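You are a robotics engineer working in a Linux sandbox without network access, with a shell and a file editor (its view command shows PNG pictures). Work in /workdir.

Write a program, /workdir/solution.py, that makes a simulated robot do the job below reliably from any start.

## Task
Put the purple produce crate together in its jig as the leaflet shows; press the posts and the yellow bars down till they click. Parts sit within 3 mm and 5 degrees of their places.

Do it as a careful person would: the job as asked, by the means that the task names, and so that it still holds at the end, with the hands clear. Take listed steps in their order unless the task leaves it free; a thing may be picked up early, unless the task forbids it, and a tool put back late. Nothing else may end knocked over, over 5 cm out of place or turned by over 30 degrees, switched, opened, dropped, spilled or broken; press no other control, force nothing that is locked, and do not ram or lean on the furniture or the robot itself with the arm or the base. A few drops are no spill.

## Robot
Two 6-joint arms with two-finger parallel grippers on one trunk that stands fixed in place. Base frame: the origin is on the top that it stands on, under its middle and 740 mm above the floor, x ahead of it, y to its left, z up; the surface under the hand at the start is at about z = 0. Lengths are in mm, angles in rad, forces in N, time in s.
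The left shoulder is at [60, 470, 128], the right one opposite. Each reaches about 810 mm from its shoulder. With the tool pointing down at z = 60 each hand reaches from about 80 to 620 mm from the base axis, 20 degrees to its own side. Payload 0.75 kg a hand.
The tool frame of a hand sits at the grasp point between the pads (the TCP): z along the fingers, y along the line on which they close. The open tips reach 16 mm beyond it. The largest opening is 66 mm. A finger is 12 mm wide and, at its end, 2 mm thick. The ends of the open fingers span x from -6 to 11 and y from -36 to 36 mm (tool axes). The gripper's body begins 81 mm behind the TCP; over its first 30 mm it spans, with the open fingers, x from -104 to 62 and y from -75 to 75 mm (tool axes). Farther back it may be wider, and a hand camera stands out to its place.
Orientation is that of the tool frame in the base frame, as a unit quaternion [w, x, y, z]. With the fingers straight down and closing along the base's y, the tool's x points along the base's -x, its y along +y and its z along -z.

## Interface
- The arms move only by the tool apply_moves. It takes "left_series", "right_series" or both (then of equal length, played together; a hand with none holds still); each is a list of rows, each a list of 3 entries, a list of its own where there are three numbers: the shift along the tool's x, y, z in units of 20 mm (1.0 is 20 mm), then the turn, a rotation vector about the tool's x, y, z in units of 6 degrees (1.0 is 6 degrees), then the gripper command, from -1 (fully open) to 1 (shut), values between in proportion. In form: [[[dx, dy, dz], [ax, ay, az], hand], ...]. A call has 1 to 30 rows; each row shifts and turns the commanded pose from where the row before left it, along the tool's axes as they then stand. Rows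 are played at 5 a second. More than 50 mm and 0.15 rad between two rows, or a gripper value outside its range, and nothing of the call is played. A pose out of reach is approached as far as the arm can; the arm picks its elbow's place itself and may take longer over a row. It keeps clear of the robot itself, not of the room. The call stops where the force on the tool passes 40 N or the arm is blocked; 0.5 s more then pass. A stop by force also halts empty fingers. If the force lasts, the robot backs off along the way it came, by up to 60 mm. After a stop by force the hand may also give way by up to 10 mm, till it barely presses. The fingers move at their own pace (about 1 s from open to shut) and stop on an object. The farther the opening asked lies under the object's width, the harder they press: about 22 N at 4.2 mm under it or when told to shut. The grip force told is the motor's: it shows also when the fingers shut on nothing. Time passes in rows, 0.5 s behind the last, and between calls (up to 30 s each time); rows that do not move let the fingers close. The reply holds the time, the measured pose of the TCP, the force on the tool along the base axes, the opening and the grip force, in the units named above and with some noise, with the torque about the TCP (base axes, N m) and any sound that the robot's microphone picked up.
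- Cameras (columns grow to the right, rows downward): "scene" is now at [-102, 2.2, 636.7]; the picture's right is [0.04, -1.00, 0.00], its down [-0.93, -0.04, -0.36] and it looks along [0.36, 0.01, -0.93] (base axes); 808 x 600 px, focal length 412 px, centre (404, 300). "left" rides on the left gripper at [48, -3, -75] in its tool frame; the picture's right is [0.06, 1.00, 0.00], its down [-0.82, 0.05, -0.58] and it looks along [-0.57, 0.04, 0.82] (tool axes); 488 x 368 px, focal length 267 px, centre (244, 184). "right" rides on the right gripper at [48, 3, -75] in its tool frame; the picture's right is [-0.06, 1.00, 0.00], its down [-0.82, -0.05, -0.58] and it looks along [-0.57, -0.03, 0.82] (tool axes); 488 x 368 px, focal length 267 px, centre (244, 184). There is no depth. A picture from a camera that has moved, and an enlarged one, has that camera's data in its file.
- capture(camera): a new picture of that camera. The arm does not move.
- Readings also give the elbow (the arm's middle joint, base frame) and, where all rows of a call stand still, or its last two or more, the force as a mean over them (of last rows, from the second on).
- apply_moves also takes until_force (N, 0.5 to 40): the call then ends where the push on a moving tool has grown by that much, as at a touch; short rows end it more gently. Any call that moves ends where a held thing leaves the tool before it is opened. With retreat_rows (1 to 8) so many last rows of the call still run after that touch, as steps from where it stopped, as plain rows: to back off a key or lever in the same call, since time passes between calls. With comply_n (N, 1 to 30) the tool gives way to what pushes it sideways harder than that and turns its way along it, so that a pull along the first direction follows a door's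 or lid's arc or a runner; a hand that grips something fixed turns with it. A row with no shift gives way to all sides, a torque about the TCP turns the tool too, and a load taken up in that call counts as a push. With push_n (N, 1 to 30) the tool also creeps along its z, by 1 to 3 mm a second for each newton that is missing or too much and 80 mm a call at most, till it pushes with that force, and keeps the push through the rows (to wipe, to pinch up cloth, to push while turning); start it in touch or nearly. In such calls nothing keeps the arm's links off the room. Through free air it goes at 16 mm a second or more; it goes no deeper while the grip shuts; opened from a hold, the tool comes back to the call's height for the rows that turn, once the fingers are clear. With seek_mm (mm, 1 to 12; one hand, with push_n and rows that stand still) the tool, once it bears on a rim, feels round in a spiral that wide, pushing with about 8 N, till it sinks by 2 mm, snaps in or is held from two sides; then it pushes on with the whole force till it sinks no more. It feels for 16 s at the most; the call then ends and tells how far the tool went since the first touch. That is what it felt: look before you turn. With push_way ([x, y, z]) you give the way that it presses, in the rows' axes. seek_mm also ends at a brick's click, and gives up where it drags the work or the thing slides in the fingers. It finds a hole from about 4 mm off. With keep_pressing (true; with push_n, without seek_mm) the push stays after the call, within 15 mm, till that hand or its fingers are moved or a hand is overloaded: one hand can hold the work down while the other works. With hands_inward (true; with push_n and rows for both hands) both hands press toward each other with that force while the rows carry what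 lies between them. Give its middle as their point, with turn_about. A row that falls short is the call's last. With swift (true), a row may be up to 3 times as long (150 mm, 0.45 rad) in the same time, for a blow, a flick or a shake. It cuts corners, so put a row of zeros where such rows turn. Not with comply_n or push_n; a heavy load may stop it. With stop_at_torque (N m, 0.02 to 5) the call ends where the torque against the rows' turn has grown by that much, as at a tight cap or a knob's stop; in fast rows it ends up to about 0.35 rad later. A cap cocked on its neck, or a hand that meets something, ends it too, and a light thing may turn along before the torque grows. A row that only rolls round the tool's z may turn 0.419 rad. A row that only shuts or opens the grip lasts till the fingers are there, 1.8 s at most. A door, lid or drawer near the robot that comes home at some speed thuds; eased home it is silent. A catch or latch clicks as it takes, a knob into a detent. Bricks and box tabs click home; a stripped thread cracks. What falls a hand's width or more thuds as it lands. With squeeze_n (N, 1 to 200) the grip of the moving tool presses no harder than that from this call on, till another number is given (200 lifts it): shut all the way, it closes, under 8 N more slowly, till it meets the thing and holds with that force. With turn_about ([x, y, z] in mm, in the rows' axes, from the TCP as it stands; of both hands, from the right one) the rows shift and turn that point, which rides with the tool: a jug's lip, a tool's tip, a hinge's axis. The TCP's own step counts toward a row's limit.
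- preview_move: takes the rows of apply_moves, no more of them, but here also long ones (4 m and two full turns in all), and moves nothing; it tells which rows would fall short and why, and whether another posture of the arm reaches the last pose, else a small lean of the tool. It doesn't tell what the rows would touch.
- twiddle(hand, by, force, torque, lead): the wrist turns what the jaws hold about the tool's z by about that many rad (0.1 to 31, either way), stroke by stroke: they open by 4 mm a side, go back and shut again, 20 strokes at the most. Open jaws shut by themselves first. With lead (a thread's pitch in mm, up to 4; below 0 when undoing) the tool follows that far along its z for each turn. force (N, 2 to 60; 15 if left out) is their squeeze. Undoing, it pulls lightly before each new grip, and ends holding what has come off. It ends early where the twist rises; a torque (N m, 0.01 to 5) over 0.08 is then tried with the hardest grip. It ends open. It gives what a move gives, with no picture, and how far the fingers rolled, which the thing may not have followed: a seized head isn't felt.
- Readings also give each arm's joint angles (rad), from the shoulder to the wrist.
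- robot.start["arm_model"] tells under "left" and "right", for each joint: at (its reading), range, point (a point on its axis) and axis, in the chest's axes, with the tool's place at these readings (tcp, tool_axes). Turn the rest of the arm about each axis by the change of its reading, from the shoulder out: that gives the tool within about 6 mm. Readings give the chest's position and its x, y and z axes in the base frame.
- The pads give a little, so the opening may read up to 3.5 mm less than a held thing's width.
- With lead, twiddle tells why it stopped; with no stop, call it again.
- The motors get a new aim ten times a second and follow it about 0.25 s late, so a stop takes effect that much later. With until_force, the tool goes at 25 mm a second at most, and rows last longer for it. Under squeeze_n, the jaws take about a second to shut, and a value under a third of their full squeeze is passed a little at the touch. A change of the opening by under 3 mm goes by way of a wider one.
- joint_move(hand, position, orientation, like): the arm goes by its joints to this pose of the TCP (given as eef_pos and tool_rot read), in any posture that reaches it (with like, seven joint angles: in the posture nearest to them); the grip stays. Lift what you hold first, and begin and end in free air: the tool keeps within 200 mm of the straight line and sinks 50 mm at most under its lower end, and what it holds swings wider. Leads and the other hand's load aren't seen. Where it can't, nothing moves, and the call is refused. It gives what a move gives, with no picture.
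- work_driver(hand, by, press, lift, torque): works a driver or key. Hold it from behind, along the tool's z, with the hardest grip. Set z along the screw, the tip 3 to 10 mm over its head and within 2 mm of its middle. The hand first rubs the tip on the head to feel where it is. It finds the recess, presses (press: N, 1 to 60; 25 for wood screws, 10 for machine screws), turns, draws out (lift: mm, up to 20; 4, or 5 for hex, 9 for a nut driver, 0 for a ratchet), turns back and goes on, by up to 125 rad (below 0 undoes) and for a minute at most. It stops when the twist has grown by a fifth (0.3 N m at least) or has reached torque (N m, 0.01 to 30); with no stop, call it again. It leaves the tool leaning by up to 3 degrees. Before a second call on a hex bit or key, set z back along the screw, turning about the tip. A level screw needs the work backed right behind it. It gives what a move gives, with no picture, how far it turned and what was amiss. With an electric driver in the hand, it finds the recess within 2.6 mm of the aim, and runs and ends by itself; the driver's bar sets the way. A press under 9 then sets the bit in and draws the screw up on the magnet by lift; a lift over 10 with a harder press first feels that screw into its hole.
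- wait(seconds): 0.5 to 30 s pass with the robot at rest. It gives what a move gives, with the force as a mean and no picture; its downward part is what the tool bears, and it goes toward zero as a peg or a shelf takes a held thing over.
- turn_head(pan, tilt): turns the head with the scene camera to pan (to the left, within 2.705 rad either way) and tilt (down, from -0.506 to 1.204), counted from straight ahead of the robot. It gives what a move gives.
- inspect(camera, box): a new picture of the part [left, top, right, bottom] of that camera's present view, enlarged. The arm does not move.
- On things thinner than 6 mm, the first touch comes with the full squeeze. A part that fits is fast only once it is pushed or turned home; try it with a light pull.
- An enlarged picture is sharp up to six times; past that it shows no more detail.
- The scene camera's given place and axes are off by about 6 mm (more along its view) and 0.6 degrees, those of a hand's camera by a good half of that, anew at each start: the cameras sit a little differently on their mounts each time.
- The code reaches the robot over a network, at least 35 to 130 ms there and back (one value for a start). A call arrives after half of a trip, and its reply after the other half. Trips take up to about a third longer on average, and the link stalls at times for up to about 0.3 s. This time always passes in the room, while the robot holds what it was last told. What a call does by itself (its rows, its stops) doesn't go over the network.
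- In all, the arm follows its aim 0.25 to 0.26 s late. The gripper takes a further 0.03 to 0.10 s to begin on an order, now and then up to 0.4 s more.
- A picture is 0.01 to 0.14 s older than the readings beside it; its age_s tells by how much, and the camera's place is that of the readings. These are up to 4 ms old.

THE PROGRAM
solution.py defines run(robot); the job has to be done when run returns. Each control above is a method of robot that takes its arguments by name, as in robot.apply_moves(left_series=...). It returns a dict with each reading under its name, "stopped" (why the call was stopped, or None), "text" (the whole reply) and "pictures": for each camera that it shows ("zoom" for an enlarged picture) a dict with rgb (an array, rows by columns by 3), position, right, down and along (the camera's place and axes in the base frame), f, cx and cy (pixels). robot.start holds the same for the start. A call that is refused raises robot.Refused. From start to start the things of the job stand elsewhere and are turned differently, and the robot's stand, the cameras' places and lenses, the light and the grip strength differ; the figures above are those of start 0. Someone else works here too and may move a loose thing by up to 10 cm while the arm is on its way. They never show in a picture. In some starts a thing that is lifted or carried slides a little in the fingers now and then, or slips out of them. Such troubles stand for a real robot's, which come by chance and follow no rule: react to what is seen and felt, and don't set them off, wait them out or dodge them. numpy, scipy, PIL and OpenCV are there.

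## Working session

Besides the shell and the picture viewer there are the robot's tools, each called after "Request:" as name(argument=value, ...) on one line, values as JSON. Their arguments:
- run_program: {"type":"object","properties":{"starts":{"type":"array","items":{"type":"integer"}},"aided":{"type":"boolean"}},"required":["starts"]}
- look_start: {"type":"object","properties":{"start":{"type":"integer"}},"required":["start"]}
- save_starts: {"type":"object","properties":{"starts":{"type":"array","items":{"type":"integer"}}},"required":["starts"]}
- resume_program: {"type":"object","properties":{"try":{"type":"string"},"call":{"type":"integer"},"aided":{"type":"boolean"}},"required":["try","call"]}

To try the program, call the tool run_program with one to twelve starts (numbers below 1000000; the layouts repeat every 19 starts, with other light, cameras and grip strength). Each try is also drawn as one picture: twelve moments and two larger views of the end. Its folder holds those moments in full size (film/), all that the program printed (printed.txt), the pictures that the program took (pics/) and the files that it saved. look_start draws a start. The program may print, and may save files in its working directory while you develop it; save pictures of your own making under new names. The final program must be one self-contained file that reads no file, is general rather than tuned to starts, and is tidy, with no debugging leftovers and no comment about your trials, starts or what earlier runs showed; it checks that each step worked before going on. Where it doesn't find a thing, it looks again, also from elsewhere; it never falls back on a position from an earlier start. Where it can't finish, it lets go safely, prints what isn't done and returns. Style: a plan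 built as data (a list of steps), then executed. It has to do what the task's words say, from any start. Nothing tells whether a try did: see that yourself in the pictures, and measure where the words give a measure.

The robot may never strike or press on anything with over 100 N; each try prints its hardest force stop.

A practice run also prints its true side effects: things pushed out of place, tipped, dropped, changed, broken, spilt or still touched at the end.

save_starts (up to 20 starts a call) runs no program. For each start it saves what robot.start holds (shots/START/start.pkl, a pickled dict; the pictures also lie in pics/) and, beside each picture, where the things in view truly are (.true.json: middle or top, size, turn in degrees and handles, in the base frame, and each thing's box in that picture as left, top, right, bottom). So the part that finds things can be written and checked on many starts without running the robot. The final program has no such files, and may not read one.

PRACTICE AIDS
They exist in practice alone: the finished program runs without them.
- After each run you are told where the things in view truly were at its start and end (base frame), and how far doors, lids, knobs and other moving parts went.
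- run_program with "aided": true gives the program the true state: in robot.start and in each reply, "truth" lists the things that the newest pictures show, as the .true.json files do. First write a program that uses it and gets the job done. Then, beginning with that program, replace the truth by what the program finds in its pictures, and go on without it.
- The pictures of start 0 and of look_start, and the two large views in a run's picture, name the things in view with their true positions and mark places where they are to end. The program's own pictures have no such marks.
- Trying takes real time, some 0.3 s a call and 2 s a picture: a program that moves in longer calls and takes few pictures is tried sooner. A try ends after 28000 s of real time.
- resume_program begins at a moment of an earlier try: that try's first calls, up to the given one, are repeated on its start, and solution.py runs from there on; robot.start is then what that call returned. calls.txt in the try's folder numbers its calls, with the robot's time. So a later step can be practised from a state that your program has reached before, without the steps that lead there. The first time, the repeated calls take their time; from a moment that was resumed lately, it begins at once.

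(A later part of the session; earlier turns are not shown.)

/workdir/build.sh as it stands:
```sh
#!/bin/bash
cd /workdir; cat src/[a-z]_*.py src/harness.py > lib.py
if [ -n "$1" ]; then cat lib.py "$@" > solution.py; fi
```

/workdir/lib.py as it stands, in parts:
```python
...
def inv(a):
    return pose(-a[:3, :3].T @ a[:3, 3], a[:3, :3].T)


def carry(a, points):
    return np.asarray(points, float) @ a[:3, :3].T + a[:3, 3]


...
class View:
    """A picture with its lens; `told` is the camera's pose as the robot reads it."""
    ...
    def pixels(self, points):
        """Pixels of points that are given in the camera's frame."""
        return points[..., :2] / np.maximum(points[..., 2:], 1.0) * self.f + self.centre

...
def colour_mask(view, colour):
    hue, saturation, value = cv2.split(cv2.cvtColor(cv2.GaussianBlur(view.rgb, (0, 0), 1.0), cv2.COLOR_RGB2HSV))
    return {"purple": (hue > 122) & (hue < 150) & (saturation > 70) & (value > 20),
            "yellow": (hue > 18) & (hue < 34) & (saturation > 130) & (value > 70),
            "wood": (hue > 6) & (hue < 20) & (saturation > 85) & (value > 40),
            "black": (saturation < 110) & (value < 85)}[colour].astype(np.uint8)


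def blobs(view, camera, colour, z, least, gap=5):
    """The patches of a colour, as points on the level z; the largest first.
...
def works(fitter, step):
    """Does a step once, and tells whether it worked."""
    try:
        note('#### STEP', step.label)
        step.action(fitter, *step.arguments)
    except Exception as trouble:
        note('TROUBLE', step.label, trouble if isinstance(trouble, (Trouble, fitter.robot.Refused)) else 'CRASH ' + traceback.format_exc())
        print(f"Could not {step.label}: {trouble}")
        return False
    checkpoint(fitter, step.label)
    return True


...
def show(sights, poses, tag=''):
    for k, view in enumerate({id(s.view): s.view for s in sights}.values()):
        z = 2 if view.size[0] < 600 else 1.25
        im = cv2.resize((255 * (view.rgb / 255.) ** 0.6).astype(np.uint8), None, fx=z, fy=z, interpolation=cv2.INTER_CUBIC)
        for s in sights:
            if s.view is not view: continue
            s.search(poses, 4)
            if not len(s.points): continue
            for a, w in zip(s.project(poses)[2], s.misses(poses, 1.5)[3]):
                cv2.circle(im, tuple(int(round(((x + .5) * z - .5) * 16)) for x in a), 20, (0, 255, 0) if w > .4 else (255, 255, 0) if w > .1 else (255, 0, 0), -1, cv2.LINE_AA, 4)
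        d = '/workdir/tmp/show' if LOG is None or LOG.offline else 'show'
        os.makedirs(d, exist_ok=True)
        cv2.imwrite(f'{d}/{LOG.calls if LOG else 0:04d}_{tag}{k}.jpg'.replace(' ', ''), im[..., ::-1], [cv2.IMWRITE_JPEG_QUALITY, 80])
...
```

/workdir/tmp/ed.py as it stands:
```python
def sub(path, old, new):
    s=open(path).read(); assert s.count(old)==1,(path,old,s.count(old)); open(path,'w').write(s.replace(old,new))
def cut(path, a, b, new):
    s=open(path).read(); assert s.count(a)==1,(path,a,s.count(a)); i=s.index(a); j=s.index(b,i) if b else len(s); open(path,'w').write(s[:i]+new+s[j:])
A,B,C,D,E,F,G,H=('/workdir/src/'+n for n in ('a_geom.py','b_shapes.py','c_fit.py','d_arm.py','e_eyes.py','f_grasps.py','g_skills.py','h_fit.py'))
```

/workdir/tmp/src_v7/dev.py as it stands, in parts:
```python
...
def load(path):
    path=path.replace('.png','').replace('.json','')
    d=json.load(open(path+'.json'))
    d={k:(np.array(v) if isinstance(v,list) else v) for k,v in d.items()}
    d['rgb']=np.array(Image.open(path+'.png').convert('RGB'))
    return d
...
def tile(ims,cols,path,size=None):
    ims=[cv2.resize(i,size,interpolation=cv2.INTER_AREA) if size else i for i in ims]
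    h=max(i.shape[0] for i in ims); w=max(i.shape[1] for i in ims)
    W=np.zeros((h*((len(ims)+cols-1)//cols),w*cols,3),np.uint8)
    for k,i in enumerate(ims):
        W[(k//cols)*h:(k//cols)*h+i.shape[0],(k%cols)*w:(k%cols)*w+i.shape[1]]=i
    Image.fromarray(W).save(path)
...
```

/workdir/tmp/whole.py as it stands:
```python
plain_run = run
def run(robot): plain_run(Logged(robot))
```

```bash
cd /workdir; python3 - <<'E'
import sys; sys.path.insert(0,'/workdir/tmp')
from ed import *
sub(H,'''print(f"Could not {step.label}: {trouble}")''','''print(f"Setback on trying to {step.label}: {trouble}")''')
E
./build.sh tmp/whole.py; cp -r src tmp/src_v8; cat > tmp/chk.py <<'E'
"""Summarise runs from their logs."""
import sys,re
for d in sys.argv[1:]:
    t=open(d+'/log.txt').read()
    print(d, 'FINISHED' in t, 'snaps',len(re.findall('heard: snap',t)), 'thuds',t.count('thud'))
E
```

```text
(no output)
```

Request:
run_program(starts=[200,201,202,203,204,205,206,207,208,209,210,211])

```text
start 200: the program ran to its end; ended at 3968 s after 1850 calls; force stops 0; side effects: none; picture: runs/033_start200/film.png
truly, at the start (base frame, mm): long crate wall middle [91.0, 330.0, 55.0], turned 35.0 degrees; long crate wall middle [116.0, 294.0, 55.0], turned 35.0 degrees; short crate wall middle [141.0, 258.0, 55.0], turned 35.0 degrees; short crate wall middle [165.0, 222.0, 55.0], turned 35.0 degrees; corner post middle [213.0, -256.0, 67.0], turned -87.0 degrees; corner post middle [274.0, -253.0, 67.0], turned -87.0 degrees; corner post middle [215.0, -318.0, 67.0], turned -87.0 degrees; corner post middle [277.0, -315.0, 67.0], turned -87.0 degrees; stacking bar middle [27.0, -163.0, 10.0], turned -17.0 degrees; stacking bar middle [158.0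, -264.0, 10.0], turned -2.0 degrees; leaflet middle [458.0, -25.0, 133.0], turned -95.0 degrees; crate floor middle [199.0, 0.0, 14.0], turned -90.0 degrees; post block middle [245.0, -285.0, 10.0], turned -87.0 degrees; wall stand middle [127.0, 278.0, 15.0], turned -55.0 degrees
truly, at the end (base frame, mm): long crate wall middle [91.0, 330.0, 55.0], turned 35.0 degrees; long crate wall middle [116.0, 294.0, 55.0], turned 35.0 degrees; short crate wall middle [141.0, 258.0, 55.0], turned 35.0 degrees; short crate wall middle [165.0, 222.0, 55.0], turned 35.0 degrees; corner post middle [213.0, -256.0, 67.0], turned -87.0 degrees; corner post middle [274.0, -253.0, 67.0], turned -87.0 degrees; corner post middle [215.0, -318.0, 67.0], turned -87.0 degrees; corner post middle [277.0, -315.0, 67.0], turned -87.0 degrees; stacking bar middle [27.0, -163.0, 10.0], turned -17.0 degrees; stacking bar middle [158.0, -264.0, 10.0], turned -2.0 degrees; post block middle [245.0, -285.0, 10.0], turned -87.0 degrees; wall stand middle [127.0, 278.0, 15.0], turned -55.0 degrees
Setback on trying to press in the far left post: no post is to be seen
Setback on trying to press in the far left post: no post is to be seen
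Setback on trying to press in the far left post: no post is to be seen
Setback on trying to press in the far left post: no post is to be seen
Setback on trying to press in the far left post: no post is to be seen
Setback on trying to press in the far left post: no post is to be seen
Setback on trying to press in the far left post: no post is to be seen
Setback on trying to press in the far left post: no post is to be seen
Not done: press in the far left post; press in the near left post; press in the far right post; press in the near right post; slide in the far long wall; slide in the near long wall; slide in the left short wall; slide in the right short wall; press on the left bar; press on the right bar; check the whole crate.

start 201: the program ran to its end; ended at 868 s after 480 calls; force stops 0; side effects: none; picture: runs/033_start201/film.png
truly, at the start (base frame, mm): long crate wall middle [231.0, 382.0, 55.0], turned 29.0 degrees; long crate wall middle [253.0, 343.0, 55.0], turned 29.0 degrees; short crate wall middle [274.0, 305.0, 55.0], turned 29.0 degrees; short crate wall middle [295.0, 266.0, 55.0], turned 29.0 degrees; corner post middle [211.0, -297.0, 67.0], turned -63.0 degrees; corner post middle [266.0, -269.0, 67.0], turned -63.0 degrees; corner post middle [239.0, -352.0, 67.0], turned -63.0 degrees; corner post middle [294.0, -324.0, 67.0], turned -63.0 degrees; stacking bar middle [14.0, -216.0, 10.0], turned -23.0 degrees; stacking bar middle [128.0, -320.0, 10.0], turned -12.0 degrees; leaflet middle [454.0, -66.0, 133.0], turned -95.0 degrees; crate floor middle [199.0, 0.0, 14.0], turned -90.0 degrees; post block middle [252.0, -310.0, 10.0], turned -63.0 degrees; wall stand middle [262.0, 326.0, 15.0], turned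 -61.0 degrees
truly, at the end (base frame, mm): long crate wall middle [123.0, 1.0, 71.0], turned 90.0 degrees; long crate wall middle [274.0, -1.0, 71.0], turned -90.0 degrees; short crate wall middle [198.0, -115.0, 71.0], turned 0.0 degrees; short crate wall middle [200.0, 115.0, 71.0], turned -1.0 degrees; corner post middle [123.0, -115.0, 71.0], turned -91.0 degrees; corner post middle [273.0, -115.0, 71.0], turned -91.0 degrees; corner post middle [124.0, 115.0, 71.0], turned -1.0 degrees; corner post middle [274.0, 115.0, 71.0], turned 89.0 degrees; stacking bar middle [199.0, 115.0, 129.0], turned 90.0 degrees; stacking bar middle [198.0, -115.0, 129.0], turned -90.0 degrees; wall stand middle [262.0, 326.0, 15.0], turned -61.0 degrees; post block middle [252.0, -310.0, 10.0], turned -63.0 degrees; leaflet middle [454.0, -66.0, 133.0], turned -95.0 degrees
The crate is together.

start 202: the program ran to its end; ended at 889 s after 497 calls; force stops 0; side effects: none; picture: runs/033_start202/film.png
truly, at the start (base frame, mm): long crate wall middle [196.0, 338.0, 55.0], turned -11.0 degrees; long crate wall middle [188.0, 294.0, 55.0], turned -11.0 degrees; short crate wall middle [180.0, 251.0, 55.0], turned -11.0 degrees; short crate wall middle [172.0, 208.0, 55.0], turned -11.0 degrees; corner post middle [286.0, -185.0, 67.0], turned -103.0 degrees; corner post middle [346.0, -199.0, 67.0], turned -103.0 degrees; corner post middle [272.0, -245.0, 67.0], turned -103.0 degrees; corner post middle [332.0, -259.0, 67.0], turned -103.0 degrees; stacking bar middle [49.0, -303.0, 10.0], turned 9.0 degrees; stacking bar middle [148.0, -267.0, 10.0], turned 27.0 degrees; leaflet middle [514.0, 33.0, 133.0], turned -86.0 degrees; crate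 floor middle [199.0, 0.0, 14.0], turned -90.0 degrees; post block middle [309.0, -222.0, 10.0], turned -103.0 degrees; wall stand middle [184.0, 275.0, 15.0], turned -101.0 degrees
truly, at the end (base frame, mm): long crate wall middle [125.0, -1.0, 71.0], turned -90.0 degrees; long crate wall middle [274.0, -1.0, 71.0], turned -90.0 degrees; short crate wall middle [199.0, -115.0, 71.0], turned 180.0 degrees; short crate wall middle [200.0, 114.0, 71.0], turned 0.0 degrees; corner post middle [275.0, 114.0, 71.0], turned 0.0 degrees; corner post middle [274.0, -116.0, 71.0], turned -180.0 degrees; corner post middle [125.0, 114.0, 71.0], turned 89.0 degrees; corner post middle [124.0, -116.0, 71.0], turned 179.0 degrees; stacking bar middle [200.0, 114.0, 129.0], turned -90.0 degrees; stacking bar middle [199.0, -116.0, 129.0], turned -90.0 degrees; wall stand middle [184.0, 275.0, 15.0], turned -101.0 degrees; post block middle [309.0, -222.0, 10.0], turned -103.0 degrees
Setback on trying to press on the left bar: bar 2 is not where it was
The crate is together.

start 203: the program ran to its end; ended at 879 s after 493 calls; force stops 0; side effects: none; picture: runs/033_start203/film.png
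truly, at the start (base frame, mm): long crate wall middle [236.0, 348.0, 55.0], turned -5.0 degrees; long crate wall middle [232.0, 304.0, 55.0], turned -5.0 degrees; short crate wall middle [228.0, 260.0, 55.0], turned -5.0 degrees; short crate wall middle [224.0, 216.0, 55.0], turned -5.0 degrees; corner post middle [207.0, -261.0, 67.0], turned -117.0 degrees; corner post middle [262.0, -289.0, 67.0], turned -117.0 degrees; corner post middle [178.0, -316.0, 67.0], turned -117.0 degrees; corner post middle [233.0, -344.0, 67.0], turned -117.0 degrees; stacking bar middle [40.0, -297.0, 10.0], turned -13.0 degrees; stacking bar middle [116.0, -279.0, 10.0], turned 5.0 degrees; crate floor middle [199.0, 0.0, 14.0], turned -90.0 degrees; leaflet middle [494.0, -125.0, 133.0], turned -93.0 degrees; post block middle [220.0, -303.0, 10.0], turned -117.0 degrees; wall stand middle [230.0, 285.0, 15.0], turned -95.0 degrees
truly, at the end (base frame, mm): long crate wall middle [125.0, -1.0, 71.0], turned -90.0 degrees; long crate wall middle [275.0, 0.0, 71.0], turned -90.0 degrees; short crate wall middle [199.0, -116.0, 71.0], turned 0.0 degrees; short crate wall middle [199.0, 114.0, 71.0], turned 0.0 degrees; corner post middle [275.0, 114.0, 71.0], turned 0.0 degrees; corner post middle [274.0, -116.0, 71.0], turned 180.0 degrees; corner post middle [125.0, 114.0, 71.0], turned 89.0 degrees; corner post middle [124.0, -116.0, 71.0], turned 179.0 degrees; stacking bar middle [200.0, 114.0, 129.0], turned -90.0 degrees; stacking bar middle [199.0, -116.0, 129.0], turned -90.0 degrees; post block middle [220.0, -303.0, 10.0], turned -117.0 degrees; wall stand middle [230.0, 285.0, 15.0], turned -95.0 degrees; leaflet middle [494.0, -125.0, 133.0], turned -93.0 degrees
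The crate is together.

start 204: the program ran to its end; ended at 818 s after 477 calls; force stops 0; side effects: none; picture: runs/033_start204/film.png
truly, at the start (base frame, mm): long crate wall middle [261.0, 369.0, 55.0], turned -20.0 degrees; long crate wall middle [246.0, 327.0, 55.0], turned -20.0 degrees; short crate wall middle [231.0, 286.0, 55.0], turned -20.0 degrees; short crate wall middle [216.0, 245.0, 55.0], turned -20.0 degrees; corner post middle [266.0, -277.0, 67.0], turned -74.0 degrees; corner post middle [325.0, -260.0, 67.0], turned -74.0 degrees; corner post middle [282.0, -337.0, 67.0], turned -74.0 degrees; corner post middle [342.0, -320.0, 67.0], turned -74.0 degrees; stacking bar middle [20.0, -274.0, 10.0], turned -4.0 degrees; stacking bar middle [181.0, -275.0, 10.0], turned 16.0 degrees; leaflet middle [525.0, -12.0, 133.0], turned -91.0 degrees; crate floor middle [199.0, 0.0, 14.0], turned -90.0 degrees; post block middle [304.0, -299.0, 10.0], turned -74.0 degrees; wall stand middle [239.0, 309.0, 15.0], turned -110.0 degrees
truly, at the end (base frame, mm): long crate wall middle [124.0, -1.0, 71.0], turned -90.0 degrees; long crate wall middle [274.0, 0.0, 71.0], turned -90.0 degrees; short crate wall middle [199.0, -116.0, 71.0], turned 0.0 degrees; short crate wall middle [200.0, 114.0, 71.0], turned 0.0 degrees; corner post middle [124.0, 114.0, 71.0], turned 89.0 degrees; corner post middle [274.0, -116.0, 71.0], turned -180.0 degrees; corner post middle [274.0, 114.0, 71.0], turned 90.0 degrees; corner post middle [124.0, -116.0, 71.0], turned -90.0 degrees; stacking bar middle [199.0, 114.0, 129.0], turned -90.0 degrees; stacking bar middle [199.0, -116.0, 129.0], turned -90.0 degrees; wall stand middle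 [238.0, 307.0, 15.0], turned -111.0 degrees; post block middle [303.0, -299.0, 10.0], turned -74.0 degrees
The crate is together.

start 205: the program ran to its end; ended at 866 s after 483 calls; force stops 0; side effects: none; picture: runs/033_start205/film.png
truly, at the start (base frame, mm): long crate wall middle [297.0, 355.0, 55.0], turned -7.0 degrees; long crate wall middle [292.0, 311.0, 55.0], turned -7.0 degrees; short crate wall middle [287.0, 268.0, 55.0], turned -7.0 degrees; short crate wall middle [281.0, 224.0, 55.0], turned -7.0 degrees; corner post middle [280.0, -275.0, 67.0], turned -70.0 degrees; corner post middle [338.0, -254.0, 67.0], turned -70.0 degrees; corner post middle [301.0, -334.0, 67.0], turned -70.0 degrees; corner post middle [359.0, -313.0, 67.0], turned -70.0 degrees; stacking bar middle [3.0, -268.0, 10.0], turned 7.0 degrees; stacking bar middle [211.0, -326.0, 10.0], turned -9.0 degrees; leaflet middle [520.0, 75.0, 133.0], turned -91.0 degrees; post block middle [320.0, -294.0, 10.0], turned -70.0 degrees; crate floor middle [199.0, 0.0, 14.0], turned -90.0 degrees; wall stand middle [289.0, 292.0, 15.0], turned -97.0 degrees
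truly, at the end (base frame, mm): long crate wall middle [125.0, 0.0, 71.0], turned -90.0 degrees; long crate wall middle [274.0, -1.0, 71.0], turned -90.0 degrees; short crate wall middle [199.0, -115.0, 71.0], turned 0.0 degrees; short crate wall middle [199.0, 115.0, 71.0], turned 0.0 degrees; corner post middle [124.0, -115.0, 71.0], turned -91.0 degrees; corner post middle [274.0, -115.0, 71.0], turned -90.0 degrees; corner post middle [125.0, 115.0, 71.0], turned -1.0 degrees; corner post middle [275.0, 115.0, 71.0], turned 89.0 degrees; stacking bar middle [200.0, 115.0, 129.0], turned 90.0 degrees; stacking bar middle [199.0, -115.0, 129.0], turned -90.0 degrees; wall stand middle [289.0, 292.0, 15.0], turned -97.0 degrees; post block middle [319.0, -294.0, 10.0], turned -70.0 degrees; leaflet middle [520.0, 75.0, 133.0], turned -91.0 degrees
The crate is together.

start 206: the program ran to its end; ended at 868 s after 486 calls; force stops 0; side effects: none; picture: runs/033_start206/film.png
truly, at the start (base frame, mm): long crate wall middle [242.0, 354.0, 55.0], turned 15.0 degrees; long crate wall middle [253.0, 312.0, 55.0], turned 15.0 degrees; short crate wall middle [265.0, 269.0, 55.0], turned 15.0 degrees; short crate wall middle [276.0, 227.0, 55.0], turned 15.0 degrees; corner post middle [264.0, -175.0, 67.0], turned -91.0 degrees; corner post middle [326.0, -176.0, 67.0], turned -91.0 degrees; corner post middle [263.0, -237.0, 67.0], turned -91.0 degrees; corner post middle [325.0, -238.0, 67.0], turned -91.0 degrees; stacking bar middle [2.0, -250.0, 10.0], turned 7.0 degrees; stacking bar middle [114.0, -324.0, 10.0], turned 26.0 degrees; leaflet middle [483.0, -129.0, 133.0], turned -83.0 degrees; post block middle [295.0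, -207.0, 10.0], turned -91.0 degrees; crate floor middle [199.0, 0.0, 14.0], turned -90.0 degrees; wall stand middle [258.0, 293.0, 15.0], turned -75.0 degrees
truly, at the end (base frame, mm): long crate wall middle [125.0, -1.0, 71.0], turned -90.0 degrees; long crate wall middle [275.0, 0.0, 71.0], turned -90.0 degrees; short crate wall middle [199.0, -115.0, 71.0], turned 0.0 degrees; short crate wall middle [199.0, 114.0, 71.0], turned 0.0 degrees; corner post middle [124.0, 115.0, 71.0], turned 90.0 degrees; corner post middle [274.0, -115.0, 71.0], turned -180.0 degrees; corner post middle [274.0, 115.0, 71.0], turned 89.0 degrees; corner post middle [124.0, -115.0, 71.0], turned 180.0 degrees; stacking bar middle [199.0, 115.0, 129.0], turned 90.0 degrees; stacking bar middle [199.0, -115.0, 129.0], turned -90.0 degrees; wall stand middle [258.0, 293.0, 15.0], turned -75.0 degrees; post block middle [295.0, -207.0, 10.0], turned -91.0 degrees; leaflet middle [483.0, -129.0, 133.0], turned -83.0 degrees
The crate is together.

start 207: the program ran to its end; ended at 830 s after 485 calls; force stops 0; side effects: none; picture: runs/033_start207/film.png
truly, at the start (base frame, mm): long crate wall middle [198.0, 336.0, 55.0], turned 9.0 degrees; long crate wall middle [205.0, 292.0, 55.0], turned 9.0 degrees; short crate wall middle [213.0, 249.0, 55.0], turned 9.0 degrees; short crate wall middle [220.0, 205.0, 55.0], turned 9.0 degrees; corner post middle [230.0, -262.0, 67.0], turned -88.0 degrees; corner post middle [292.0, -259.0, 67.0], turned -88.0 degrees; corner post middle [232.0, -324.0, 67.0], turned -88.0 degrees; corner post middle [294.0, -321.0, 67.0], turned -88.0 degrees; stacking bar middle [45.0, -265.0, 10.0], turned -5.0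 degrees; stacking bar middle [148.0, -276.0, 10.0], turned 20.0 degrees; leaflet middle [472.0, 65.0, 133.0], turned -91.0 degrees; crate floor middle [199.0, 0.0, 14.0], turned -90.0 degrees; post block middle [262.0, -291.0, 10.0], turned -88.0 degrees; wall stand middle [209.0, 273.0, 15.0], turned -81.0 degrees
truly, at the end (base frame, mm): long crate wall middle [124.0, -2.0, 71.0], turned -90.0 degrees; long crate wall middle [275.0, -2.0, 71.0], turned -90.0 degrees; short crate wall middle [199.0, -116.0, 71.0], turned 0.0 degrees; short crate wall middle [199.0, 114.0, 71.0], turned 0.0 degrees; corner post middle [274.0, -116.0, 71.0], turned 180.0 degrees; corner post middle [274.0, 114.0, 71.0], turned 90.0 degrees; corner post middle [124.0, -116.0, 71.0], turned -91.0 degrees; corner post middle [124.0, 114.0, 71.0], turned 89.0 degrees; stacking bar middle [199.0, 114.0, 129.0], turned -90.0 degrees; stacking bar middle [199.0, -116.0, 129.0], turned -90.0 degrees; post block middle [262.0, -291.0, 10.0], turned -88.0 degrees; wall stand middle [209.0, 273.0, 15.0], turned -81.0 degrees; leaflet middle [472.0, 65.0, 133.0], turned -91.0 degrees
The crate is together.

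start 208: the program ran to its end; ended at 923 s after 511 calls; force stops 0; side effects: none; picture: runs/033_start208/film.png
truly, at the start (base frame, mm): long crate wall middle [240.0, 314.0, 55.0], turned -35.0 degrees; long crate wall middle [215.0, 278.0, 55.0], turned -35.0 degrees; short crate wall middle [189.0, 243.0, 55.0], turned -35.0 degrees; short crate wall middle [164.0, 207.0, 55.0], turned -35.0 degrees; corner post middle [188.0, -276.0, 67.0], turned -91.0 degrees; corner post middle [250.0, -277.0, 67.0], turned -91.0 degrees; corner post middle [187.0, -338.0, 67.0], turned -91.0 degrees; corner post middle [249.0, -339.0, 67.0], turned -91.0 degrees; stacking bar middle [57.0, -285.0, 10.0], turned 4.0 degrees; stacking bar middle [130.0, -322.0, 10.0], turned -4.0 degrees; crate floor middle [199.0, -50.0, 14.0], turned -90.0 degrees; leaflet middle [509.0, -26.0, 133.0], turned -85.0 degrees; post block middle [219.0, -308.0, 10.0], turned -91.0 degrees; wall stand middle [204.0, 263.0, 15.0], turned -125.0 degrees
truly, at the end (base frame, mm): long crate wall middle [123.0, -50.0, 71.0], turned -90.0 degrees; long crate wall middle [273.0, -51.0, 71.0], turned -90.0 degrees; short crate wall middle [197.0, -166.0, 71.0], turned 0.0 degrees; short crate wall middle [198.0, 64.0, 71.0], turned 0.0 degrees; corner post middle [123.0, 64.0, 71.0], turned -90.0 degrees; corner post middle [273.0, 64.0, 71.0], turned 89.0 degrees; corner post middle [123.0, -166.0, 71.0], turned -91.0 degrees; corner post middle [273.0, -166.0, 71.0], turned -90.0 degrees; stacking bar middle [198.0, 64.0, 129.0], turned -90.0 degrees; stacking bar middle [198.0, -166.0, 129.0], turned -90.0 degrees; post block middle [219.0, -308.0, 10.0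], turned -91.0 degrees; wall stand middle [204.0, 263.0, 15.0], turned -126.0 degrees; crate floor middle [198.0, -51.0, 14.0], turned -90.0 degrees
Setback on trying to press on the left bar: bar 2 slipped out of the left hand
Setback on trying to draw the hands back: stopped in row 1 (left hand): the held thing left the tool; the commanded pose is now the measured one
The crate is together.

start 209: the program ran to its end; ended at 943 s after 519 calls; force stops 0; side effects: none; picture: runs/033_start209/film.png
truly, at the start (base frame, mm): long crate wall middle [215.0, 388.0, 55.0], turned 13.0 degrees; long crate wall middle [224.0, 345.0, 55.0], turned 13.0 degrees; short crate wall middle [234.0, 302.0, 55.0], turned 13.0 degrees; short crate wall middle [243.0, 259.0, 55.0], turned 13.0 degrees; corner post middle [258.0, -189.0, 67.0], turned -76.0 degrees; corner post middle [319.0, -175.0, 67.0], turned -76.0 degrees; corner post middle [273.0, -250.0, 67.0], turned -76.0 degrees; corner post middle [333.0, -235.0, 67.0], turned -76.0 degrees; stacking bar middle [22.0, -153.0, 10.0], turned -15.0 degrees; stacking bar middle [122.0, -308.0, 10.0], turned 13.0 degrees; leaflet middle [507.0, 56.0, 133.0], turned -86.0 degrees; wall stand middle [229.0, 326.0, 15.0], turned -77.0 degrees; crate floor middle [199.0, 0.0, 14.0], turned -90.0 degrees; post block middle [296.0, -212.0, 10.0], turned -76.0 degrees
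truly, at the end (base frame, mm): long crate wall middle [124.0, -1.0, 71.0], turned -90.0 degrees; long crate wall middle [273.0, 0.0, 71.0], turned -90.0 degrees; short crate wall middle [199.0, -115.0, 71.0], turned 0.0 degrees; short crate wall middle [199.0, 115.0, 71.0], turned 0.0 degrees; corner post middle [123.0, 115.0, 71.0], turned 180.0 degrees; corner post middle [273.0, 115.0, 71.0], turned 89.0 degrees; corner post middle [124.0, -115.0, 71.0], turned -91.0 degrees; corner post middle [274.0, -115.0, 71.0], turned -90.0 degrees; stacking bar middle [198.0, 115.0, 129.0], turned 90.0 degrees; stacking bar middle [199.0, -115.0, 129.0], turned -90.0 degrees; wall stand middle [228.0, 327.0, 15.0], turned -77.0 degrees; post block middle [296.0, -212.0, 10.0], turned -76.0 degrees
Setback on trying to press on the left bar: bar 2 slipped out of the left hand
The crate is together.

start 210: the program ran to its end; ended at 837 s after 484 calls; force stops 0; side effects: none; picture: runs/033_start210/film.png
truly, at the start (base frame, mm): long crate wall middle [153.0, 340.0, 55.0], turned 21.0 degrees; long crate wall middle [170.0, 299.0, 55.0], turned 21.0 degrees; short crate wall middle [186.0, 258.0, 55.0], turned 21.0 degrees; short crate wall middle [202.0, 217.0, 55.0], turned 21.0 degrees; corner post middle [177.0, -289.0, 67.0], turned -64.0 degrees; corner post middle [232.0, -263.0, 67.0], turned -64.0 degrees; corner post middle [203.0, -345.0, 67.0], turned -64.0 degrees; corner post middle [259.0, -318.0, 67.0], turned -64.0 degrees; stacking bar middle [41.0, -240.0, 10.0], turned -7.0 degrees; stacking bar middle [109.0, -314.0, 10.0], turned -7.0 degrees; leaflet middle [468.0, -96.0, 133.0], turned -81.0 degrees; crate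 floor middle [199.0, 0.0, 14.0], turned -90.0 degrees; post block middle [218.0, -304.0, 10.0], turned -64.0 degrees; wall stand middle [177.0, 281.0, 15.0], turned -69.0 degrees
truly, at the end (base frame, mm): long crate wall middle [124.0, 0.0, 71.0], turned -90.0 degrees; long crate wall middle [274.0, -1.0, 71.0], turned -90.0 degrees; short crate wall middle [199.0, -115.0, 71.0], turned 0.0 degrees; short crate wall middle [200.0, 115.0, 71.0], turned 0.0 degrees; corner post middle [124.0, -115.0, 71.0], turned -91.0 degrees; corner post middle [274.0, -115.0, 71.0], turned -90.0 degrees; corner post middle [124.0, 115.0, 71.0], turned -1.0 degrees; corner post middle [274.0, 115.0, 71.0], turned 89.0 degrees; stacking bar middle [199.0, 115.0, 129.0], turned 90.0 degrees; stacking bar middle [199.0, -115.0, 129.0], turned -90.0 degrees; post block middle [218.0, -304.0, 10.0], turned -64.0 degrees; wall stand middle [176.0, 281.0, 15.0], turned -69.0 degrees; leaflet middle [468.0, -96.0, 133.0], turned -81.0 degrees
The crate is together.

start 211: the program ran to its end; ended at 869 s after 488 calls; force stops 0; side effects: none; picture: runs/033_start211/film.png
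truly, at the start (base frame, mm): long crate wall middle [168.0, 368.0, 55.0], turned 15.0 degrees; long crate wall middle [180.0, 325.0, 55.0], turned 15.0 degrees; short crate wall middle [191.0, 283.0, 55.0], turned 15.0 degrees; short crate wall middle [202.0, 240.0, 55.0], turned 15.0 degrees; corner post middle [250.0, -265.0, 67.0], turned -116.0 degrees; corner post middle [306.0, -292.0, 67.0], turned -116.0 degrees; corner post middle [223.0, -321.0, 67.0], turned -116.0 degrees; corner post middle [279.0, -348.0, 67.0], turned -116.0 degrees; stacking bar middle [25.0, -269.0, 10.0], turned 7.0 degrees; stacking bar middle [124.0, -257.0, 10.0], turned -7.0 degrees; leaflet middle [502.0, 80.0, 133.0], turned -86.0 degrees; crate floor middle [199.0, 0.0, 14.0], turned -90.0 degrees; post block middle [265.0, -307.0, 10.0], turned -116.0 degrees; wall stand middle [184.0, 307.0, 15.0], turned -75.0 degrees
truly, at the end (base frame, mm): long crate wall middle [125.0, -1.0, 71.0], turned 90.0 degrees; long crate wall middle [275.0, 0.0, 71.0], turned -90.0 degrees; short crate wall middle [200.0, -115.0, 71.0], turned 0.0 degrees; short crate wall middle [199.0, 114.0, 71.0], turned 0.0 degrees; corner post middle [275.0, 115.0, 71.0], turned -1.0 degrees; corner post middle [275.0, -115.0, 71.0], turned 180.0 degrees; corner post middle [125.0, 115.0, 71.0], turned 90.0 degrees; corner post middle [125.0, -115.0, 71.0], turned 179.0 degrees; stacking bar middle [200.0, 115.0, 129.0], turned 90.0 degrees; stacking bar middle [200.0, -115.0, 129.0], turned -90.0 degrees; post block middle [265.0, -307.0, 10.0], turned -116.0 degrees; wall stand middle [184.0, 307.0, 15.0], turned -76.0 degrees; leaflet middle [502.0, 80.0, 133.0], turned -86.0 degrees
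The crate is together.
```

```bash
cd /workdir; head -40 runs/033_start200/log.txt | grep -v "go \[" | cut -c1-200; ls runs/033_start200/pics | head -30 | tr '\n' ' '
```

```text
[0 0s] #### STEP find the floor, the parts and the hands
[0 0s]    anchor left True [0. 0. 0. 0. 0. 0.]
[2 7s]    anchor right True [-0.3   0.33 -0.37 -0.    0.04 -0.3 ]
[8 12s] find_leaflet 0.86 [366.68 -14.96   4.72   1.13  28.94  -6.22]
[10 12s] find_holder stand [0.85, 0.72, 0.85, 0.7, 0.85, 0.69, 0.85, 0.7] {'short wall 1': 0.92, 'short wall 2': 0.87, 'long wall 1': 0.83, 'long wall 2': 0.78} [131.69 280.    -0.02  -0.     0.    34
[12 12s] find_holder block [0.18, 0.13, 0.19, 0.18] {'post 1': 0.03, 'post 2': 0.18, 'post 3': 0.3, 'post 4': 0.24} [ 298.04 -283.      0.      0.      0.    -38.12]
[13 12s] find_holder block [0.14, 0.13, 0.15, 0.14] {'post 1': 0.13, 'post 2': 0.16, 'post 3': 0.21, 'post 4': 0.08} [456.46  22.66  -0.    -0.    -0.   -43.32]
[14 12s] find_holder block [0.13, 0.11, 0.08, 0.09] {'post 1': 0.18, 'post 2': 0.21, 'post 3': 0.04, 'post 4': 0.09} [108.66 287.2   -0.     0.    -0.   -55.36]
[14 12s] NOT IN STOCK {'post 1': 0.0, 'post 2': 0.0, 'post 3': 0.0, 'post 4': 0.0}
[16 12s] find_bar 0.73 [ 159.57 -262.27   -0.      0.     -0.     88.01]
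[17 12s] find_bar 0.67 [  29.15 -160.6    -0.     -0.     -0.     72.32]
[19 25s] find_fingers left 0.89 [ 0.23  1.37 -5.88 -0.03  0.1  -0.01]
[21 30s] find_hand left [0.81, 0.81, 0.81, 0.81] [ 0.15  1.32 -0.42  0.66 -0.91 -4.67]
[21 30s]    anchor left False [  6.13   3.22 -37.01  -1.56  13.02   5.51]
[24 36s] find_hand left [0.77, 0.77, 0.77, 0.77] [ 0.87  0.32  0.28 -0.19 -0.15 -0.03]
[26 40s] find_hand left [0.84, 0.84, 0.84, 0.84] [ 0.2   0.12 -0.09  0.03 -0.04  0.07]
[28 45s] find_hand left [0.73, 0.73, 0.73, 0.73] [ 0.08  3.41 -1.57  0.15 -0.37  0.06]
[30 47s] find_fingers right 0.86 [-0.46  0.63 -4.27 -0.01 -0.06  0.13]
[32 51s] find_hand right [0.83, 0.83, 0.83, 0.83] [ 0.9  -2.03  1.11 -0.61  0.34 -2.57]
[34 56s] find_hand right [0.79, 0.79, 0.79, 0.79] [-1.07  0.7   0.45  0.14 -0.04  0.07]
[36 60s] find_hand right [0.81, 0.81, 0.81] [ 0.35  0.27 -0.71 -0.06  0.04 -0.06]
[38 66s] find_hand right [0.77, 0.77, 0.77] [-0.87 -0.9  -1.79 -0.   -0.85 -0.19]
[38 66s] == checkpoint find the floor, the parts and the hands
[38 66s] #### STEP press in the far left post
[42 68s] find_hand right [0.78, 0.78, 0.78, 0.78] [ 0.16 -0.07 -0.3   0.17  0.07  0.1 ]
[43 68s] find_hand left [0.72, 0.72, 0.72] [ 0.1   1.11 -0.1  -0.02  0.07  0.01]
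[43 68s] outline [0.76 0.76 0.76 0.76 0.75 0.75]
[46 68s] fit_stray post 1 [0.34, 0.16, 0.15, 0.12, 0.11, 0.11, 0.1, 0.09, 0.08, 0.06, 0.0] 0.34 [  40.46 -508.85    7.24  -88.67  -65.82   75.73]
[48 81s] find_hand left [0.82, 0.82, 0.82, 0.82] [ 0.13 -0.55  0.29  0.06  0.13 -0.21]
000_left.json 000_left.png 000_right.json 000_right.png 000_scene.json 000_scene.png 007_scene.json 007_scene.png 008_zoom.json 008_zoom.png 009_zoom.json 009_zoom.png 010_scene.json 010_scene.png 011_scene.json 011_scene.png 012_zoom.json 012_zoom.png 013_scene.json 013_scene.png 014_zoom.json 014_zoom.png 015_zoom.json 015_zoom.png 016_zoom.json 016_zoom.png 017_scene.json 017_scene.png 018_zoom.json 018_zoom.png 
```

```bash
cd /workdir; cat > tmp/t44.py <<'E'
import sys; sys.path[:0]=['/workdir','/workdir/src']
import lib,dev,cv2
from lib import *
p=dev.load('runs/033_start200/pics/013_scene.png'); v=View(p)
m=np.dstack([colour_mask(v,'wood'),colour_mask(v,'black'),colour_mask(v,'purple')])*255
dev.tile([v.rgb,m],2,'tmp/a.png',(640,475))
hsv=cv2.cvtColor(cv2.GaussianBlur(v.rgb,(0,0),1.0),cv2.COLOR_RGB2HSV)
for q in [(213,-256,70),(274,-253,70),(215,-318,70),(277,-315,90),(200,-280,18),(245,-330,18),(245,-285,18)]:
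    a=v.pixels(carry(inv(v.told),q)).round().astype(int); print(q,a,hsv[a[1],a[0]],v.rgb[a[1],a[0]])
E
python3 tmp/t44.py
```

```text
(213, -256, 70) [563 268] [18 33 39] [36 35 32]
(274, -253, 70) [560 239] [20 44 35] [33 31 27]
(215, -318, 70) [597 270] [19 58 35] [35 31 26]
(277, -315, 90) [598 236] [17 48 48] [53 49 44]
(200, -280, 18) [564 287] [ 14 147 118] [116  80  47]
(245, -330, 18) [588 269] [ 0  7 38] [29 28 29]
(245, -285, 18) [565 267] [15 47 43] [40 37 32]
```

View /workdir/tmp/a.png

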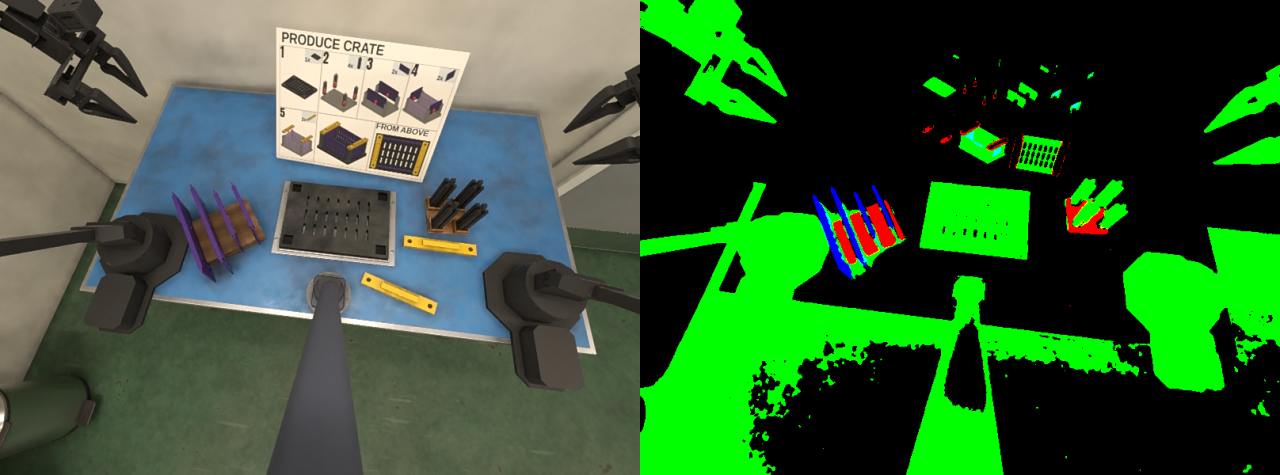

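```bash
cd /workdir; cat >> tmp/t44.py <<'E'
for q in blobs(v,v.told,'wood',15,700,29): print(len(q),q[:,:2].min(0),q[:,:2].max(0))
E
python3 tmp/t44.py | tail -3; ls shots | wc -l; ls shots | sort -n | tr '\n' ' '; grep -n "def take_stock" -A 12 src/e_eyes.py; grep -n "def find_holder" -A 14 src/e_eyes.py
```

```text
2815 [ 38.64 168.87] [216.63 356.41]
1192 [ 180.71 -334.15] [ 464.75 -195.51]
320 [ 359.44 -116.83] [610.91 171.7 ]
19
0 1 2 3 4 5 6 7 8 9 10 11 12 13 14 15 16 17 18 301:    def take_stock(self, holder):
302-        """Finds the parts that should be in a holder (None for the bars); one that is not there counts as lost."""
303-        names, whole = [name for name in KIT if name in self.stocked and KIT[name][1] == holder], self.view("scene")
304-        if names:
305-            match = self.find_holder(holder, names, whole) if holder else self.find_bars(names, whole)
306-            self.stocked -= {name for name in names if match[name] < 0.4}
307-            if not self.stocked.issuperset(names): note('NOT IN STOCK', match)  # DEV
308-        if self.stocked.issuperset(names) and all(name in self.poses for name in KIT):
309-            self.before = whole
310-
311-    def overlaps(self, name, place, others):
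312-        """Whether a good share of a part at this pose would be inside the ground or inside these other parts."""
313-        xs, _, zs = np.linspace(*shape_of(name).corners()[[0, -1]], 9)[1:-1].T
208:    def find_holder(self, holder, names, whole):
209-        """Finds the block of posts or the stand of walls.  Returns how well each of its parts matches."""
210-        corners = np.vstack([carry(KIT[name][2], shape_of(name).corners()) for name in names])
211-        if holder in self.poses:
212-            view = self.view("scene", carry(self.poses[holder], corners), 14)
213-            poses, match = self.refine(names, view, spread((1, 1, 0.2), (1, 0.5, 1)))
214-            note('stock', match)
215-            if min(match.values()) > 0.6 and all(apart(self.poses[name], poses[name]) < 3 for name in names):
216-                self.poses.update({name: poses[name] for name in names})
217-                return match
218-        known = dict(self.poses)
219-        colour, height, side = ("wood", 15, -1) if holder == "block" else ("purple", 60, 1)
220-        expected = known[holder][1, 3] if holder in known else 280 * side
221-        patches = blobs(whole, known["scene"], colour, height, 700, 29)
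222-        for patch in sorted(patches, key=lambda points: abs(points[:, 1].mean() - expected))[:3]:
```

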